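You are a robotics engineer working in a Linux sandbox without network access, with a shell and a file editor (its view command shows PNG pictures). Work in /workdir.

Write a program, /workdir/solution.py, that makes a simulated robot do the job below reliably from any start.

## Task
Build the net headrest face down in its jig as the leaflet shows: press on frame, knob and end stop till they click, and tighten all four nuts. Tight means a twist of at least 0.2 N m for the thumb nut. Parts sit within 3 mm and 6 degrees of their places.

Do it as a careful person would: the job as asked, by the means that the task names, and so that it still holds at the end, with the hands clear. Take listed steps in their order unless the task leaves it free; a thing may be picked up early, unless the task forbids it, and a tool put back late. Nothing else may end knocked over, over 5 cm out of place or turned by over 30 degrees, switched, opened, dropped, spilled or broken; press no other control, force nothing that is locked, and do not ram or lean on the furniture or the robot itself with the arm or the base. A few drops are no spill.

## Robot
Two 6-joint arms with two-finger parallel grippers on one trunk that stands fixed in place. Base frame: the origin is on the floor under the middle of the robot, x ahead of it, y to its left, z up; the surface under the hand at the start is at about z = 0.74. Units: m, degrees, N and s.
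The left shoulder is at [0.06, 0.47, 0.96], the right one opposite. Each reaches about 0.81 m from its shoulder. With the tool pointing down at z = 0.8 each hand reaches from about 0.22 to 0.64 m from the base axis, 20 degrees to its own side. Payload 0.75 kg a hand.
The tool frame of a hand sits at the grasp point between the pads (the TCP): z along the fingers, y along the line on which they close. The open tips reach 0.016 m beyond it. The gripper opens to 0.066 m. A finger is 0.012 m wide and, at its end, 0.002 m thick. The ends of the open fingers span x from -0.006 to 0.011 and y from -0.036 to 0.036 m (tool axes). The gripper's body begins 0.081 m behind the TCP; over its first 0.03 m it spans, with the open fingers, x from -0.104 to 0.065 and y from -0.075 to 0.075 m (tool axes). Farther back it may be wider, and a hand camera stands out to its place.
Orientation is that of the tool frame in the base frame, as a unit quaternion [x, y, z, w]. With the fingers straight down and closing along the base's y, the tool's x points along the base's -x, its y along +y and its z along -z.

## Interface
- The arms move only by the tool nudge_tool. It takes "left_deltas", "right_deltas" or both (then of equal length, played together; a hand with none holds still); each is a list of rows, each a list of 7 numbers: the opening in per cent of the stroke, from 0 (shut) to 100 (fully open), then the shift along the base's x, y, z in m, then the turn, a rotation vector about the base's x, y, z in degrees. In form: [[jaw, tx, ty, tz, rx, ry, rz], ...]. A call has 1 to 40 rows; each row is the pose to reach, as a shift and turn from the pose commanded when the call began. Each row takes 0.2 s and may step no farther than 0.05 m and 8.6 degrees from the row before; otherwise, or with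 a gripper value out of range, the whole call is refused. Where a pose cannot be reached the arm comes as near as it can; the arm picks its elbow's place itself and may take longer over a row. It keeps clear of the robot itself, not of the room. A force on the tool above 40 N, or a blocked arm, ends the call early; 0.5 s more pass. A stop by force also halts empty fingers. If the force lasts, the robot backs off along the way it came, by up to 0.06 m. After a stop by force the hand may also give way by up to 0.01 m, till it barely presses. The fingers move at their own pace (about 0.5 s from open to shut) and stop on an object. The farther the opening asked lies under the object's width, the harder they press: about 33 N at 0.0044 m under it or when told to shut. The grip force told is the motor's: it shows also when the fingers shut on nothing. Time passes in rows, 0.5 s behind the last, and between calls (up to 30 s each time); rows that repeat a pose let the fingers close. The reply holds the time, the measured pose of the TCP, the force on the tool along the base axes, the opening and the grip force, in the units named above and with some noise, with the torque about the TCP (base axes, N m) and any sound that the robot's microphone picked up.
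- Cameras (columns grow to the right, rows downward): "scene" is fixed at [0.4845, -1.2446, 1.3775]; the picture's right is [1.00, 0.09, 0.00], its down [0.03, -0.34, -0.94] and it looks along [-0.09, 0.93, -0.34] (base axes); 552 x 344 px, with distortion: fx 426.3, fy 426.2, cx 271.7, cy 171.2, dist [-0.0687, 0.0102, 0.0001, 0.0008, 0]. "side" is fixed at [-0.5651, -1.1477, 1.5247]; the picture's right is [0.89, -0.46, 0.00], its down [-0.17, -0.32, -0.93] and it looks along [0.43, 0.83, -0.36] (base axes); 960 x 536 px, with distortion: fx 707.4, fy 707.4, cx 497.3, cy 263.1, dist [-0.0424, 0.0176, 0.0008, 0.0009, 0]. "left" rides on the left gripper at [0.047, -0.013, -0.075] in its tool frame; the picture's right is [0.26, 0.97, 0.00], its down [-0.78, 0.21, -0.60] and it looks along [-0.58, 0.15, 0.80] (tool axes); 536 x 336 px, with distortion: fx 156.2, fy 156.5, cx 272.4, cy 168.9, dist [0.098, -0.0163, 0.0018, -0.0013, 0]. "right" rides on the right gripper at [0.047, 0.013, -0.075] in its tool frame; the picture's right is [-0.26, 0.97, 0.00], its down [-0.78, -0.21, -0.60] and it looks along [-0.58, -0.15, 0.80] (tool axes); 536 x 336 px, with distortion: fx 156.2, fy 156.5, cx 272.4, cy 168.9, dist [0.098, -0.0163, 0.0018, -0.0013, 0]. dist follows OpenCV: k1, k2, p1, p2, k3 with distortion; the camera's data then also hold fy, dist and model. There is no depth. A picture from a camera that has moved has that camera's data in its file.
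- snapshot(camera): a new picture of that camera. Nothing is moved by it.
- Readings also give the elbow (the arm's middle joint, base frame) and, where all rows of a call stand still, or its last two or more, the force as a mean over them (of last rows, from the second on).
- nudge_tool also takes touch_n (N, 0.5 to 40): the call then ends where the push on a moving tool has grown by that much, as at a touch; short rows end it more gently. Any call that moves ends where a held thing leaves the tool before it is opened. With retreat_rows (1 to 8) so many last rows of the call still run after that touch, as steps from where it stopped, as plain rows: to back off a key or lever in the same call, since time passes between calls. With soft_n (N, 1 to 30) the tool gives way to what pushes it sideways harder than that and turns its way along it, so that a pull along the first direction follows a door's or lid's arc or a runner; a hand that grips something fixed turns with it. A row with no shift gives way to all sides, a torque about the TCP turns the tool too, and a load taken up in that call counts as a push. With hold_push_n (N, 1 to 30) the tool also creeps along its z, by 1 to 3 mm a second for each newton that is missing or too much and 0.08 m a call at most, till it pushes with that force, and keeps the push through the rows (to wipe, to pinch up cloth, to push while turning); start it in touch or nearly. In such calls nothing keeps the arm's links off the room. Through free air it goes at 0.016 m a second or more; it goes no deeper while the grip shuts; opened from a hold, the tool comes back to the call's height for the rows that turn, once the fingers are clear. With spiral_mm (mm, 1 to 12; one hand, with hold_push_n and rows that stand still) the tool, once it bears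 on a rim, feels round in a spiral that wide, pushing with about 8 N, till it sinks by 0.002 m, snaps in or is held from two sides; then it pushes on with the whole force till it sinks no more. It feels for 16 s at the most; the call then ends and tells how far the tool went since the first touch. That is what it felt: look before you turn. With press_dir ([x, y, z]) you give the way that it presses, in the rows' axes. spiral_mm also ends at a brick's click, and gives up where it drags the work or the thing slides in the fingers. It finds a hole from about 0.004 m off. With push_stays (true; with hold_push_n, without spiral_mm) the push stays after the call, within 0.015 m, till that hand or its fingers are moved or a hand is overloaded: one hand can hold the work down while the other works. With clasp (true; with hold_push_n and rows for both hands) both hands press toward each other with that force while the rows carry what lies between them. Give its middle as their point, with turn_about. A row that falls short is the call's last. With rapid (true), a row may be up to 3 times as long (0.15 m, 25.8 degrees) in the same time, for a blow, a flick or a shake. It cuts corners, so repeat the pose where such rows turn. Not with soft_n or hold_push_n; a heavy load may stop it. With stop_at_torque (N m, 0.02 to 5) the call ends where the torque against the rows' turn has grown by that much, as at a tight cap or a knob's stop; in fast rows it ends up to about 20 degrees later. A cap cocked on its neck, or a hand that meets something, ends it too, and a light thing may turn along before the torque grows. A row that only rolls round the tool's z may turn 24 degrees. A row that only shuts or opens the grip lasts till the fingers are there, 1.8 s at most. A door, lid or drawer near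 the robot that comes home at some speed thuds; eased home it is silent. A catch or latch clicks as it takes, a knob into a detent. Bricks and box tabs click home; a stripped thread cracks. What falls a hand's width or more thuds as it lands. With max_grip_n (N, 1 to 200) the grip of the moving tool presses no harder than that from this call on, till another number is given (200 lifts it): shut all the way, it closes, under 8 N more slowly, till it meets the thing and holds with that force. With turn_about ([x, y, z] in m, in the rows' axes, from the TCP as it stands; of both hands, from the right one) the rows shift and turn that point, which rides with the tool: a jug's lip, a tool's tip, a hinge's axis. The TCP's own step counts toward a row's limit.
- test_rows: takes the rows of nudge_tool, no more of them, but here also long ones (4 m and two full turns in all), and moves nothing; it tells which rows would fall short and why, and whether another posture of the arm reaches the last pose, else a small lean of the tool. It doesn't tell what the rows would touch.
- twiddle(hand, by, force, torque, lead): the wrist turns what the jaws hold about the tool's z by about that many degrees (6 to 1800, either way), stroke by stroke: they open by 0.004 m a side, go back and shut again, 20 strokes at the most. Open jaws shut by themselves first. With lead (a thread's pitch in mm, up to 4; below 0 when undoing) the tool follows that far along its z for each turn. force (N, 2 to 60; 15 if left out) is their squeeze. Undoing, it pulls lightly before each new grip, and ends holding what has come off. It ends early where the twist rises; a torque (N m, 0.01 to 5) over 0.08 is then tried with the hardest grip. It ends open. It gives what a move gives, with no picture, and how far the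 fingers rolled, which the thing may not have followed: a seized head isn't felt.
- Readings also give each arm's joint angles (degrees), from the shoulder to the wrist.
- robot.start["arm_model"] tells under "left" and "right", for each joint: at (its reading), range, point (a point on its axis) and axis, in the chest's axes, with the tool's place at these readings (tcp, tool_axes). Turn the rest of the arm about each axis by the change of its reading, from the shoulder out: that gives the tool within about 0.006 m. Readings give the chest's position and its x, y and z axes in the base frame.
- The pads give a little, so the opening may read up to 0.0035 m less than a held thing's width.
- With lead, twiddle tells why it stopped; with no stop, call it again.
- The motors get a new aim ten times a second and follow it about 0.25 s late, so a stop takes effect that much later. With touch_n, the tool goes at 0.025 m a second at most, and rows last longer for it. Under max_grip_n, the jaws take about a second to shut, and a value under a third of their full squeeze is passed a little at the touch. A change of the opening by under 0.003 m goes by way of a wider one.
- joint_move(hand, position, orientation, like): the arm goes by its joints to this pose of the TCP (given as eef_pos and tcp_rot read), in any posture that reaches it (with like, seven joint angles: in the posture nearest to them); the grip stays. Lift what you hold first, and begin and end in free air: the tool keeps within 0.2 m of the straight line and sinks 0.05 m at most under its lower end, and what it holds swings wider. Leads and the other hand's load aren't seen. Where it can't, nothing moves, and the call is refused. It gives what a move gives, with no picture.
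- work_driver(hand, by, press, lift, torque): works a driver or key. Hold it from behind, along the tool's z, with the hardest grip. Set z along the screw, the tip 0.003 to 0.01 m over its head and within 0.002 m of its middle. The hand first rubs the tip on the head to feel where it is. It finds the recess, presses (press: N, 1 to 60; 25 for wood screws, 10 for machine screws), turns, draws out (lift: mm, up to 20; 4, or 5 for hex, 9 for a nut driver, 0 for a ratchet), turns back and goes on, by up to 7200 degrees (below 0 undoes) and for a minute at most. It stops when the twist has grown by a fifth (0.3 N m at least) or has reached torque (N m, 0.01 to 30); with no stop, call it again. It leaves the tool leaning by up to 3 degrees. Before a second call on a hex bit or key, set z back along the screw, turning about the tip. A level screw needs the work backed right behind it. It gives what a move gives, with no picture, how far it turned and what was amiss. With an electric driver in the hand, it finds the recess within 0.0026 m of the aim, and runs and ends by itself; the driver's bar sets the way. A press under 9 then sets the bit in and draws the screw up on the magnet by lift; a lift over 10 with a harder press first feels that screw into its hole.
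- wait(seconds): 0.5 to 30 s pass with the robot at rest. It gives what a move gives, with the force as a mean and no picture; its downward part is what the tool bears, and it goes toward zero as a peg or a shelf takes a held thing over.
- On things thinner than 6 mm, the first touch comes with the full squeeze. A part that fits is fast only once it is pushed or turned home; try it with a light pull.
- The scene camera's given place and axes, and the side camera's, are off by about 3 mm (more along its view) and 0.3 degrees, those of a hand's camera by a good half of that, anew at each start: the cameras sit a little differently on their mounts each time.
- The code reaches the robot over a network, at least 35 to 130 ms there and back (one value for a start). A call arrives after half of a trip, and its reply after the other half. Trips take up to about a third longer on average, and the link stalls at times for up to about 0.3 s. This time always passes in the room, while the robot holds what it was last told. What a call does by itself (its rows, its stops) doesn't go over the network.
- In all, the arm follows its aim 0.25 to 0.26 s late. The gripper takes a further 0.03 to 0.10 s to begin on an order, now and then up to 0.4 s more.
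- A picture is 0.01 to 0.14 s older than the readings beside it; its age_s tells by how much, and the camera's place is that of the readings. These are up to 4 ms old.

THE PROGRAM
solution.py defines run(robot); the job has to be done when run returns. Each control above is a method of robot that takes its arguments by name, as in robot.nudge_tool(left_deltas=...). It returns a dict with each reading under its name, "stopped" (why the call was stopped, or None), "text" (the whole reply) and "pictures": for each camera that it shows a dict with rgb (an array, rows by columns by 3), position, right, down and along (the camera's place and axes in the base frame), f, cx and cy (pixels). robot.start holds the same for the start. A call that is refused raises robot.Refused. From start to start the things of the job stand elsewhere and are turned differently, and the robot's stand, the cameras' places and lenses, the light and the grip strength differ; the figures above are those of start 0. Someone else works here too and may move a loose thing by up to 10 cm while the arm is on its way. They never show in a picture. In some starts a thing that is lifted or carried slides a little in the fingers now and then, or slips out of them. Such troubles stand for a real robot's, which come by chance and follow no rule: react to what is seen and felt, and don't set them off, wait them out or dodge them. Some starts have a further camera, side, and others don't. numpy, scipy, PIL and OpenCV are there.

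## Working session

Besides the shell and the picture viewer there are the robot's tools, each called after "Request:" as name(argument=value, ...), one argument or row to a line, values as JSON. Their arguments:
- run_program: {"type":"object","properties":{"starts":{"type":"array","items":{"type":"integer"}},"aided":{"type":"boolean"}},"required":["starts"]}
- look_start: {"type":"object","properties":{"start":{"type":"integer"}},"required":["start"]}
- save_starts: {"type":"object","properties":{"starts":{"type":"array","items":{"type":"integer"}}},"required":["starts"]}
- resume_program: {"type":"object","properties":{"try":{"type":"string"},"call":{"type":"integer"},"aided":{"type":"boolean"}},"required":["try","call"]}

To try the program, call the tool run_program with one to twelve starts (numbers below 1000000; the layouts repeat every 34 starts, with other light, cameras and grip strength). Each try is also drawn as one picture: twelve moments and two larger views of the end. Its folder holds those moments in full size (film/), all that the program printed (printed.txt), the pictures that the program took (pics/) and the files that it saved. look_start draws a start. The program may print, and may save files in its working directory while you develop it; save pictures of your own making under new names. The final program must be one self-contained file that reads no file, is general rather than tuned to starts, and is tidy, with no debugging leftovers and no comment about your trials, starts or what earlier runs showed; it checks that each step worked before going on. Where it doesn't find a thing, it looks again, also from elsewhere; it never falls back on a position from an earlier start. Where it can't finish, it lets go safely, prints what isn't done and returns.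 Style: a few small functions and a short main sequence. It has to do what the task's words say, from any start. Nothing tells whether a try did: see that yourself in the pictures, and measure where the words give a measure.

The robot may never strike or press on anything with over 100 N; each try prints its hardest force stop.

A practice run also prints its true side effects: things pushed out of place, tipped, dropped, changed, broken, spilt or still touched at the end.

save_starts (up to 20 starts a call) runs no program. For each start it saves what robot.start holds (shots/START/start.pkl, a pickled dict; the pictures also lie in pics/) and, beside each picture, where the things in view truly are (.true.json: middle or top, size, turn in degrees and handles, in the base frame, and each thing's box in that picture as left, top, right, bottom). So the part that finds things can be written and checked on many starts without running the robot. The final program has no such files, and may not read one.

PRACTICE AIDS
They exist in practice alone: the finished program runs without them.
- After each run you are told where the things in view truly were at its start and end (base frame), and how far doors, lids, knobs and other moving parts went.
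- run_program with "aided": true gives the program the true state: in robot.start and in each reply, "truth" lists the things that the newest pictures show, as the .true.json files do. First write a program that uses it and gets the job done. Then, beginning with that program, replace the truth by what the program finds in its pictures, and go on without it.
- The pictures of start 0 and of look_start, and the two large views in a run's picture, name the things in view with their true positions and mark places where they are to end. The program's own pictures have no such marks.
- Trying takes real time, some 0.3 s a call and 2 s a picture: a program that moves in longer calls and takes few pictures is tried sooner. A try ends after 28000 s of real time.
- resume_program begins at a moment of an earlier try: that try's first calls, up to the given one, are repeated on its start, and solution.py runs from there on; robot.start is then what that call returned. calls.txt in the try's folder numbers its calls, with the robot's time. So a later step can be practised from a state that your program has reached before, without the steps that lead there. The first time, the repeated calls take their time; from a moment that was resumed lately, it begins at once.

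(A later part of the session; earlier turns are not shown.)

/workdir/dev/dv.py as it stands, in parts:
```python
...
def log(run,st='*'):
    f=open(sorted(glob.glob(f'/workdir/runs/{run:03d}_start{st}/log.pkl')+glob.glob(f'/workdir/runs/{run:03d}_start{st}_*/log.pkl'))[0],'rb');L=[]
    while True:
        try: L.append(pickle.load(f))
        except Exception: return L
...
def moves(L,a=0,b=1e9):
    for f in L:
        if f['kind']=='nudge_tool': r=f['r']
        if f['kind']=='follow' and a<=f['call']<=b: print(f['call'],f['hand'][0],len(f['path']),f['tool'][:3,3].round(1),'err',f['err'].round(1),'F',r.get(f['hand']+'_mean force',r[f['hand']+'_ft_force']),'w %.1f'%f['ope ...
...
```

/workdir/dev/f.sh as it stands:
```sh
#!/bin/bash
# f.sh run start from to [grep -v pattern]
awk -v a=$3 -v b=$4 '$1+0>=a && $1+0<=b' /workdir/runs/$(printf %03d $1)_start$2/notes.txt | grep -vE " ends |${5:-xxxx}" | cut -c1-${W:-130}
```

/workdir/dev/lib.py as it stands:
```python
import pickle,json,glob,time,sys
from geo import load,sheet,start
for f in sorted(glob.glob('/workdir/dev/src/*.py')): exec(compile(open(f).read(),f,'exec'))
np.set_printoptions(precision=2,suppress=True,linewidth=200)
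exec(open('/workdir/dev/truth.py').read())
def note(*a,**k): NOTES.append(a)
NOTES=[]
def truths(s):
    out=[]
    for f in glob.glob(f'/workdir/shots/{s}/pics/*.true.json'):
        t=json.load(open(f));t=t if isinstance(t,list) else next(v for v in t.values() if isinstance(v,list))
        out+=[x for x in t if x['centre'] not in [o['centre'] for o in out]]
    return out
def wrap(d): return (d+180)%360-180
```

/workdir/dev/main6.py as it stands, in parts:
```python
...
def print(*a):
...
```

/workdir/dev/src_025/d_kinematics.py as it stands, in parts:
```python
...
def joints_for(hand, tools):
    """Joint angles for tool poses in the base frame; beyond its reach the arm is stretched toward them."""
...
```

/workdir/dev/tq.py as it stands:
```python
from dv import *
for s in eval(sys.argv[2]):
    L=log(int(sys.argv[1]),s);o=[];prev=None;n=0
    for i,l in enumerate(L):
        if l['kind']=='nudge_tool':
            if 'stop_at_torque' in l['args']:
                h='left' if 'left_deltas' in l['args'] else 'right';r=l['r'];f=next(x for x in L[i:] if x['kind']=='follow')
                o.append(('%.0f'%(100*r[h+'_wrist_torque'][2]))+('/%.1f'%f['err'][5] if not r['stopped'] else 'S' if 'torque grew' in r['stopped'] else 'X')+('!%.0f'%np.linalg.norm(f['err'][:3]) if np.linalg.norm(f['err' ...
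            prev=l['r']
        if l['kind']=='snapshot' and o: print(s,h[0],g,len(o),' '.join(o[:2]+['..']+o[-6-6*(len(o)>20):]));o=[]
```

View /workdir/dev/leaflet.png

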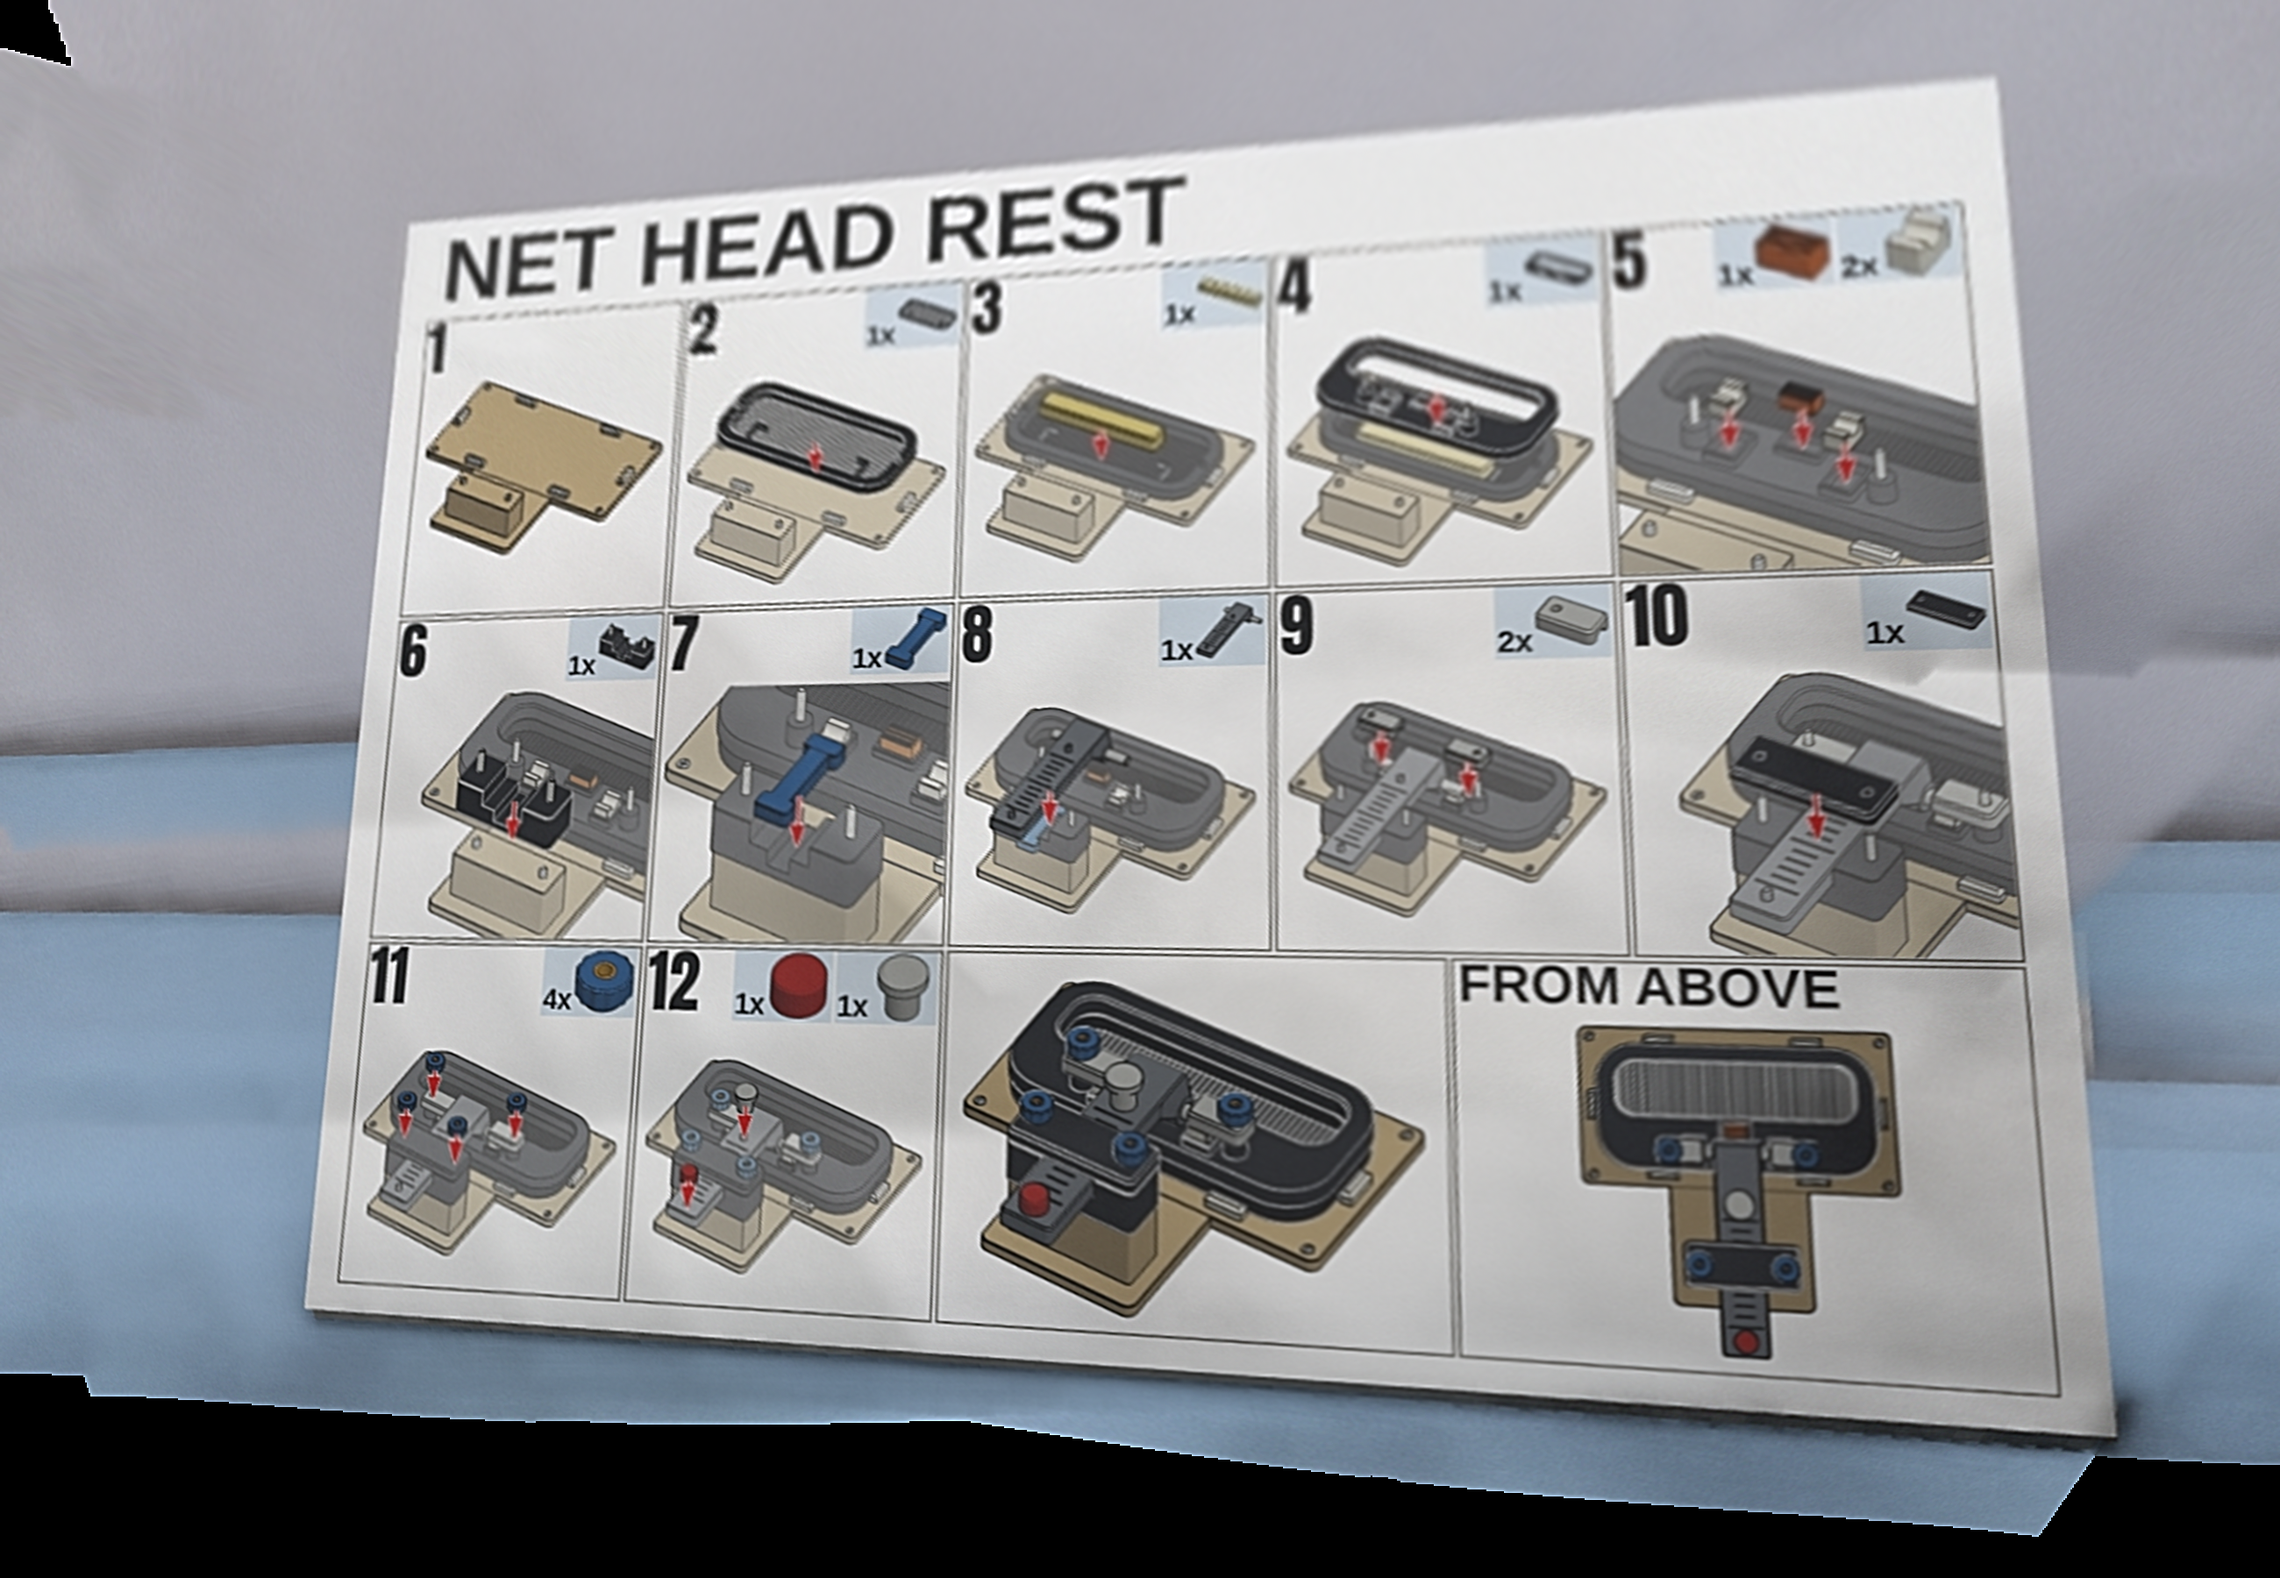

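```bash
cd /workdir/dev; python tq.py 25 "43,48,51,53,54"; grep -h -B3 " turned " /workdir/runs/025_start*/notes.txt | grep -E " turn " | awk '{printf "%s/%s ", $5,$NF}'; echo; grep -h " strokes\| turned" /workdir/runs/025_start*/notes.txt | cut -d' ' -f3- | paste - - | head -24; grep -h "torque grew" /workdir/runs/025_start54/notes.txt | head -2
```

```text
43 r 32.8 35 3/-0.2 10/-0.3 .. 10/0.0 5/-0.1 10/-0.1 13/-0.2 11/0.2 10/0.0 5/0.1 6/-0.3 7/-0.3 30/1.7 -19S -32S
43 l 33.3 15 2/-0.2 3/0.2 .. 7/0.4 0/0.4 5/0.4 8/0.8 -28S -27S
43 l 33.2 14 2/0.2 4/0.0 .. 3/0.1 8/0.1 5/0.1 4/0.1 -7S -15S
43 l 32.9 14 8/0.3 3/0.2 .. 7/0.4 5/0.5 0/0.2 10/0.8 -7S -7S
48 r 31.0 25 11/1.1 12/1.4 .. 11/1.4 -6/1.3 10/1.2 10/1.5 9/1.5 10/1.5 9/1.3 13/1.2 11/1.0 42/2.1 -15S -35S
48 l 30.7 23 7/0.4 11/0.8 .. 6/0.3 -4/0.4 8/0.4 8/0.1 -6/-0.2 1/0.1 6/0.4 8/0.4 7/0.4 9/0.4 -22S -22S
48 r 30.7 16 18/1.1 -2/0.1 .. 12/0.4 6/0.8 3/0.7 7/0.6 -11S -28S
48 l 31.0 14 5/0.4 4/0.3 .. 2/0.6 2/0.1 7/0.3 0/0.5 -9S -22S
51 r 24.5 25 14/0.6!5 10/0.6 .. 10/0.2 16/0.4 6/0.6 8/0.2 9/0.4 11/0.1 9/0.1 9/0.3 11/0.1 16/1.9 -16S -17S
51 l 25.9 20 4/-0.0 6/-0.1 .. 5/-0.2 1/-0.2 2/-0.1 12/0.2 -21S -6S
51 r 24.9 15 11/0.7!6 8/0.6 .. 7/0.6 9/0.7 11/0.6 5/0.1 -12S -17S
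51 l 24.3 14 1/0.2 3/0.2 .. 5/0.2 3/0.4 3/0.2 4/0.1 -10S -14S
53 r 26.3 22 8/0.5 12/0.7 .. 6/0.4 3/0.0 3/-0.0 8/0.6 6/1.0!11 33/2.2 40/2.6 32/2.1!4 24/2.4 36/2.4 1X 0X
53 l 27.0 14 5/0.7 5/0.7 .. 8/1.0 2/0.4 6/0.6 8/0.7 -10S -11S
53 r 26.6 14 2/0.5 2/0.3 .. 3/0.4 2/0.5 6/0.5 7/0.6 -14S -9S
53 l 26.7 14 5/0.4 4/0.0 .. 3/0.2 5/0.5 -1/0.1 6/0.5 -8S -28S
54 r 32.6 25 11/0.3 10/0.0 .. 9/0.0 12/-0.1 11/-0.4 9/-0.2 8/-0.3 8/-0.2 14/0.3 9/-0.5 9/-0.2 23/0.3 -26S -18S
54 l 32.6 22 13/0.4 8/0.1 .. 10/0.2 13/0.0 11/0.3 9/0.0 9/-0.2 10/-0.0 10/0.1 7/0.2 10/0.3 6/0.2 -12S -12S
54 r 32.9 17 4/0.2 4/0.4 .. 3/0.2 1/0.2 5/0.0 4/0.3 -6S -12S
54 l 33.3 14 6/0.3 5/0.1 .. 2/0.4 5/0.2 4/0.3 3/0.5 -17S -17S
1/1 1/2 5/1 1/2 8/1 1/2 3/1 2/2 3/1 2/2 13/1 1/2 12/1 1/2 9/1 1/2 0/1 0/2 5/1 6/2 20/1 1/2 17/1 2/2 11/1 7/2 9/1 1/2 6/1 3/2 4/1 0/2 5/1 2/2 13/1 0/2 6/1 2/2 7/1 3/2 
strokes right 10 [0.1 0.5 -0.8]	turned 2242.50
strokes left 25 [-0.0 0.0 -1.0]	strokes left 25 [-0.0 0.0 -1.0]
turned 2205.00	strokes left 25 [-0.0 -0.0 -1.0]
turned 2227.50	strokes left 25 [-0.1 0.0 -1.0]
turned 2197.50	strokes right 14 [0.0 0.4 -0.9]
turned 2280.00	strokes left 15 [0.3 0.1 -1.0]
turned 2310.00	strokes right 21 [-0.1 0.1 -1.0]
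turned 2197.50	strokes left 25 [-0.0 0.0 -1.0]
turned 2235.00	strokes right 14 [0.0 0.4 -0.9]
turned 2242.50	strokes left 17 [0.4 0.2 -0.9]
turned 2242.50	strokes right 22 [-0.1 0.1 -1.0]
turned 2205.00	strokes left 25 [0.0 -0.0 -1.0]
turned 2302.50	strokes right 21 [-0.1 0.2 -1.0]
turned 3135.00	strokes left 25 [-0.0 0.0 -1.0]
turned 2235.00	strokes right 25 [-0.0 -0.0 -1.0]
turned 2227.50	strokes left 25 [-0.1 0.0 -1.0]
turned 2190.00	strokes right 14 [-0.0 0.4 -0.9]
turned 2295.00	strokes left 15 [0.3 0.1 -1.0]
turned 2197.50	strokes right 20 [-0.1 0.1 -1.0]
turned 2197.50	strokes left 25 [-0.0 0.0 -1.0]
turned 2235.00	
601 1278s REPLY nudge_tool stopped in row 8 (right hand): the torque grew by the amount asked; the commanded pose is now the measured one | stopped in row 8 (right hand): the torque grew by the amount asked; the commanded pose is now the measured one
606 1285s REPLY nudge_tool stopped in row 3 (right hand): the torque grew by the amount asked; the commanded pose is now the measured one | stopped in row 3 (right hand): the torque grew by the amount asked; the commanded pose is now the measured one
```

```bash
cd /workdir/dev; grep -h "heard" /workdir/runs/02[3-5]_start*/notes.txt | sed 's/.*heard: //' | sort | uniq -c; grep -B4 -A6 "pop" /workdir/runs/025_start43/notes.txt | cut -c1-150; cat > a.py <<'E'
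from dv import *
L=log(25,43)
c=[l['call'] for l in L if l['kind']=='nudge_tool' and 'pop' in l['r']['text']][0]
for l in L:
    if l['kind']=='nudge_tool' and c-6<=l['call']<=c+10: r=l['r'];print(l['call'],len(l['args']['right_deltas']),r['right_ft_force'],r['right_wrist_torque'],r['right_width'],r['right_eef_pos'])
E
python a.py
```

```text
      1 pop
     28 snap
     12 thud
      1 thud stops so far: 2, the hardest at 50 N
      1 thud, thud
736 1575s truth [-43.0 64.0 85.0] 27.00 0 [78.0 92.0]
736 1575s == step 17 thumb nut cpu 118
736 1575s strokes left 25 [-0.0 0.0 -1.0]
741 1600s turn 23.20 24 [-1.1 -0.3 -2.4 0.1 -0.4 -0.2] 0
744 1609s REPLY nudge_tool None | heard: pop
744 1609s TROUBLE a thumb nut doesn't screw down
744 1609s truth [-149.0 41.0 118.0] 206.00 0 [111.0 125.0]
744 1609s truth [-43.0 64.0 85.0] 27.00 0 [78.0 92.0]
744 1609s == step 17 thumb nut cpu 119
745 1610s REPLY nudge_tool None | heard: snap
746 1612s strokes left 25 [-0.0 0.0 -1.0]Traceback (most recent call last):
  File "/workdir/dev/a.py", line 5, in <module>
    if l['kind']=='nudge_tool' and c-6<=l['call']<=c+10: r=l['r'];print(l['call'],len(l['args']['right_deltas']),r['right_ft_force'],r['right_wrist_torque'],r['right_width'],r['right_eef_pos'])
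                                                                                      ~~~~~~~~~^^^^^^^^^^^^^^^^
KeyError: 'right_deltas'
```

```bash
cd /workdir/dev; sed -i 's/right_/left_/g' a.py; python a.py; W=140 ./f.sh 25 43 745 760; cat > a.py <<'E'
from dv import *
L=log(25,43);moves(L,737,752)
E
python a.py
```

```text
738 35 [5.0, -3.9, 0.4] [0.05, 0.14, -0.03] 0.0369 [0.5418, 0.1329, 0.8707]
739 10 [4.2, -3.4, 7.4] [-0.02, 0.22, -0.02] 0.0365 [0.5414, 0.1363, 0.8268]
740 3 [-11.3, 8.0, -0.1] [-0.06, -0.16, 0.04] 0.0232 [0.5407, 0.1347, 0.8299]
741 27 [2.6, -2.6, -2.9] [-0.14, -0.13, 0.02] 0.0232 [0.5371, 0.1349, 0.8274]
742 3 [11.7, -8.0, 3.6] [-0.02, 0.21, -0.03] 0.0369 [0.5378, 0.1346, 0.8268]
743 28 [-7.5, 2.3, -2.7] [-0.09, -0.01, -0.2] 0.0365 [0.5283, 0.1287, 0.8214]
744 3 [-3.5, 1.9, 5.7] [-0.15, 0.03, 0.03] 0.0182 [0.5281, 0.1339, 0.8222]
745 3 [5.7, -6.1, 1.6] [0.14, 0.18, -0.09] 0.0262 [0.5276, 0.1317, 0.8232]
746 8 [3.6, -2.6, -3.9] [-0.11, -0.12, -0.01] 0.0262 [0.5312, 0.1335, 0.8609]
747 8 [15.4, -10.8, -0.3] [0.06, 0.2, 0.02] 0.0372 [0.546, 0.1378, 0.8594]
748 9 [1.7, -0.5, 2.4] [0.13, 0.12, 0.02] 0.0372 [0.5443, 0.1374, 0.8296]
749 3 [7.2, -6.1, 0.5] [0.06, 0.12, -0.06] 0.0247 [0.543, 0.1349, 0.8296]
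750 28 [1.0, -0.3, -5.5] [0.0, -0.14, 0.03] 0.0247 [0.5367, 0.135, 0.8292]
751 3 [13.1, -9.6, 1.1] [0.01, 0.19, 0.03] 0.0365 [0.5377, 0.1357, 0.827]
752 28 [-1.9, 1.0, -2.4] [-0.1, -0.11, -0.01] 0.0369 [0.5421, 0.1367, 0.8308]
753 3 [-5.2, 2.6, 0.6] [-0.07, -0.13, 0.02] 0.0247 [0.5419, 0.1366, 0.831]
754 28 [2.9, -2.9, -5.1] [-0.08, -0.09, 0.05] 0.0247 [0.5385, 0.1354, 0.8306]
745 1610s REPLY nudge_tool None | heard: snap
746 1612s strokes left 25 [-0.0 0.0 -1.0]
750 1625s turn 24.70 24 [-1.5 -0.3 -0.6 -0.0 -0.5 0.2] 0
754 1640s turn 24.70 24 [0.3 0.2 0.8 0.0 -0.6 0.3] 0
758 1655s turn 24.70 24 [0.4 0.3 -1.1 0.1 -0.7 0.2] 0
737 r 29 [-309.3 -537.   306.1] err [1.2 0.3 1.7 0.  0.3 0. ] F [4.7, 0.1, 3.0] w 37.2
738 l 32 [-40.1  61.3 132.4] err [ 0.3 -2.1 12.9 -0.7 -0.6 -0.1] F [5.0, -3.9, 0.4] w 36.9
739 l 7 [-40.3  64.5  88.5] err [ 0.2  1.1 -3.   0.2  0.1 -0.2] F [4.2, -3.4, 7.4] w 36.5
741 l 24 [-44.6  63.1  89.1] err [-1.1 -0.3 -2.4  0.1 -0.4 -0.2] F [2.6, -2.6, -2.9] w 23.2
743 l 25 [-53.4  56.9  83.1] err [-13.   -6.5  -8.4   0.6   2.2  -2.2] F [-7.5, 2.3, -2.7] w 36.5
746 l 5 [-50.8  61.9 122.6] err [ 3.4  2.  -2.3 -0.  -0.1  0.6] F [3.6, -2.6, -3.9] w 26.2
747 l 5 [-35.9  66.2 121.1] err [ 4.6  2.8  1.6 -0.1 -0.5  0.8] F [15.4, -10.8, -0.3] w 37.2
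748 l 6 [-37.4  65.7  91.3] err [ 3.1  2.3 -0.2 -0.3 -0.2  0.7] F [1.7, -0.5, 2.4] w 37.2
750 l 25 [-44.9  63.2  90.9] err [-1.5 -0.3 -0.6 -0.  -0.5  0.2] F [1.0, -0.3, -5.5] w 24.7
752 l 25 [-39.6  64.9  92.5] err [ 0.9  1.5  1.  -0.2 -0.1  0.1] F [-1.9, 1.0, -2.4] w 36.9
```

```bash
cd /workdir/dev; cat > a.py <<'E'
from dv import *
R=[]
for s in (43,48,51,53,54):
    L=log(25,s)
    for i,f in enumerate(L):
        if f['kind']=='follow' and f['free']: R.append((s,f['call'],f['path'][-1][2],*f['err'][:3],len(f['path']),f['opening'],abs(f['path'][-1][5]-f['q0'][5]),np.abs(f['path'][-1]-f['q0'])[:3].max()))
    if s==43:
        for f in L:
            if f['kind']=='follow' and 738<=f['call']<=748: print(f['call'],'goal',f['path'][-1][:5].round(1),'cmd',(joints_for(f['hand'],f['aim'])-f['path'][-1])[:5],'got',(f['q']-f['path'][-1])[:5],'trim',f['trim'][1:3],'last',(f['path'][-1]-f['path'][-2])[1:3])
R=np.array(R);stroke=(abs(R[:,7]-36.8)<.6)&(R[:,8]>40)&(R[:,9]<25)
for name,k in (('stroke',stroke),('other',~stroke)):
  for a,b in ((0,30),(30,35),(35,40),(40,50),(50,70),(70,200)):
    r=R[k&(R[:,2]>=a)&(R[:,2]<b)]
    if len(r): print(name,a,b,len(r),'xy',np.percentile(np.hypot(r[:,3],r[:,4]),[50,90,100]).round(1),'z',np.percentile(r[:,5],[0,5,50,95,100]).round(1))
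E
python a.py
```

```text
738 goal [-35.2  59.4  31.4   1.   89.8] cmd [-0.13 -2.38 -0.28  0.09 -0.09] got [-0.08 -0.76 -0.98 -0.22  0.89] trim [ 0.01 -0.21] last [-0.08  2.06]
739 goal [-35.2  60.   35.4   1.   85.1] cmd [ 0.17 -0.14  0.11  0.18 -0.45] got [ 0.06  0.26  0.07  0.11 -0.1 ] trim [0.32 0.19] last [0.32 0.49]
741 goal [-35.3  58.9  37.6   1.   84. ] cmd [ 0.01 -2.18  0.08  0.02 -0.43] got [-0.18 -0.53  1.51  0.28 -1.23] trim [0.22 0.16] last [-0.05  0.1 ]
743 goal [-35.2  60.   35.4   1.   85.1] cmd [ 0.14 -2.18  0.08 -0.15 -0.41] got [-1.01  0.7   0.27 -0.73  1.17] trim [0.22 0.16] last [-0.05  0.09]
746 goal [-35.9  59.7  29.9   0.1  93.8] cmd [ 0.41 -2.19 -0.77  0.28 -0.5 ] got [ 0.33  0.65 -0.84  0.05  0.06] trim [-0.06  0.05] last [ 0.02 -1.56]
747 goal [-35.2  59.4  31.4   1.   89.8] cmd [ 0.54 -2.46 -0.03  0.42 -0.88] got [ 0.4   0.24 -0.77  0.23  0.03] trim [-0.06  0.05] last [-0.08  2.06]
748 goal [-35.2  60.   35.4   1.   85.1] cmd [ 0.11 -0.61  0.28  0.05 -0.89] got [ 0.38  0.04 -0.05 -0.08 -0.32] trim [-0.16  0.36] last [0.16 0.64]
stroke 30 35 2 xy [2.  2.2 2.2] z [-5.5 -5.1 -1.9  1.2  1.6]
stroke 35 40 195 xy [ 0.5  1.  14.5] z [-8.4 -0.8  0.1  1.   2.3]
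stroke 40 50 67 xy [0.5 0.9 1.8] z [-3.  -1.2 -0.   0.7  3.4]
stroke 50 70 71 xy [0.6 0.9 1.3] z [-2.6 -1.3  0.1  1.3  2.1]
other 0 30 6 xy [1.6 2.  2.2] z [-3.3 -3.1  0.3  6.2  7.8]
other 30 35 37 xy [1.4 2.8 5.4] z [-11.9  -7.6   0.4   9.5  12.9]
other 35 40 70 xy [1.  2.6 4.5] z [-6.6 -4.8 -0.2  3.3 10. ]
other 40 50 256 xy [1.2 2.5 5.2] z [-6.  -3.9 -0.6  2.1 11.6]
other 50 70 174 xy [1.  2.2 4.8] z [-4.5 -2.8 -0.3  1.9  4.2]
other 70 200 387 xy [1.  2.  3.8] z [-3.7 -1.4  0.4  2.1  4.4]
```

```bash
cd /workdir/dev; cat > a.py <<'E'
from dv import *
R=[]
for run,s in [(25,s) for s in (43,48,51,53,54,40,46)]+[(24,44),(23,60),(23,63)]:
    F=[f for f in log(run,s) if f['kind']=='follow']
    for a,b in zip(F,F[1:]):
        if a['free'] and b['free'] and a['hand']==b['hand'] and np.abs(b['path'][-1]-b['q0']).max()<12:
            R.append((np.abs(a['path'][-1]-a['q0']).max()>15,a['path'][-1][2],abs(a['path'][-1]-a['path'][-2])[1] if len(a['path'])>1 else 0,*(a['q']-a['path'][-1]),*(b['q']-b['path'][-1]-b['trim']+a['trim'])))
R=np.array(R)
for tr in (1,0):
    for lo,hi in ((0,36),(36,45),(45,60),(60,200)):
        r=R[(R[:,0]==tr)&(R[:,1]>=lo)&(R[:,1]<hi)];x,y=r[:,3:8],r[:,9:14]
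        print(tr,lo,len(r),'gain',(x*y).sum(0)/(x*x).sum(0),'shoulder rms prev %.2f next0 %.2f next.4 %.2f clip.3 %.2f'%tuple(np.sqrt((v[:,1]**2).mean()) for v in (x,y,y-.4*x,y-.4*x.clip(-.3,.3))),'elbow %.2f %.2f %.2f %.2f'%tuple(np.sqrt((v[:,2]**2).mean()) for v in (x,y,y-.4*x,y-.4*x.clip(-.3,.3))))
E
python a.py
```

```text
1 0 24 gain [0.31 0.27 0.72 0.99 0.76] shoulder rms prev 0.48 next0 0.26 next.4 0.24 clip.3 0.24 elbow 0.80 0.70 0.48 0.63
1 36 67 gain [0.13 0.44 0.27 0.74 0.45] shoulder rms prev 0.27 next0 0.24 next.4 0.21 clip.3 0.21 elbow 0.60 0.46 0.44 0.44
1 45 94 gain [0.28 0.52 0.34 0.89 0.58] shoulder rms prev 0.22 next0 0.23 next.4 0.20 clip.3 0.20 elbow 0.42 0.42 0.39 0.40
1 60 204 gain [0.39 0.67 0.75 0.81 0.78] shoulder rms prev 0.19 next0 0.18 next.4 0.14 clip.3 0.14 elbow 0.32 0.33 0.26 0.28
0 0 10 gain [1.39 0.72 0.66 0.78 0.54] shoulder rms prev 0.28 next0 0.34 next.4 0.29 clip.3 0.31 elbow 0.67 0.74 0.62 0.68
0 36 50 gain [0.56 0.37 0.38 0.63 0.37] shoulder rms prev 0.22 next0 0.20 next.4 0.18 clip.3 0.18 elbow 0.45 0.46 0.43 0.45
0 45 95 gain [0.48 0.44 0.27 0.3  0.28] shoulder rms prev 0.19 next0 0.18 next.4 0.16 clip.3 0.16 elbow 0.39 0.36 0.35 0.35
0 60 201 gain [0.52 0.57 0.53 0.4  0.6 ] shoulder rms prev 0.14 next0 0.15 next.4 0.13 clip.3 0.13 elbow 0.26 0.23 0.19 0.20
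```

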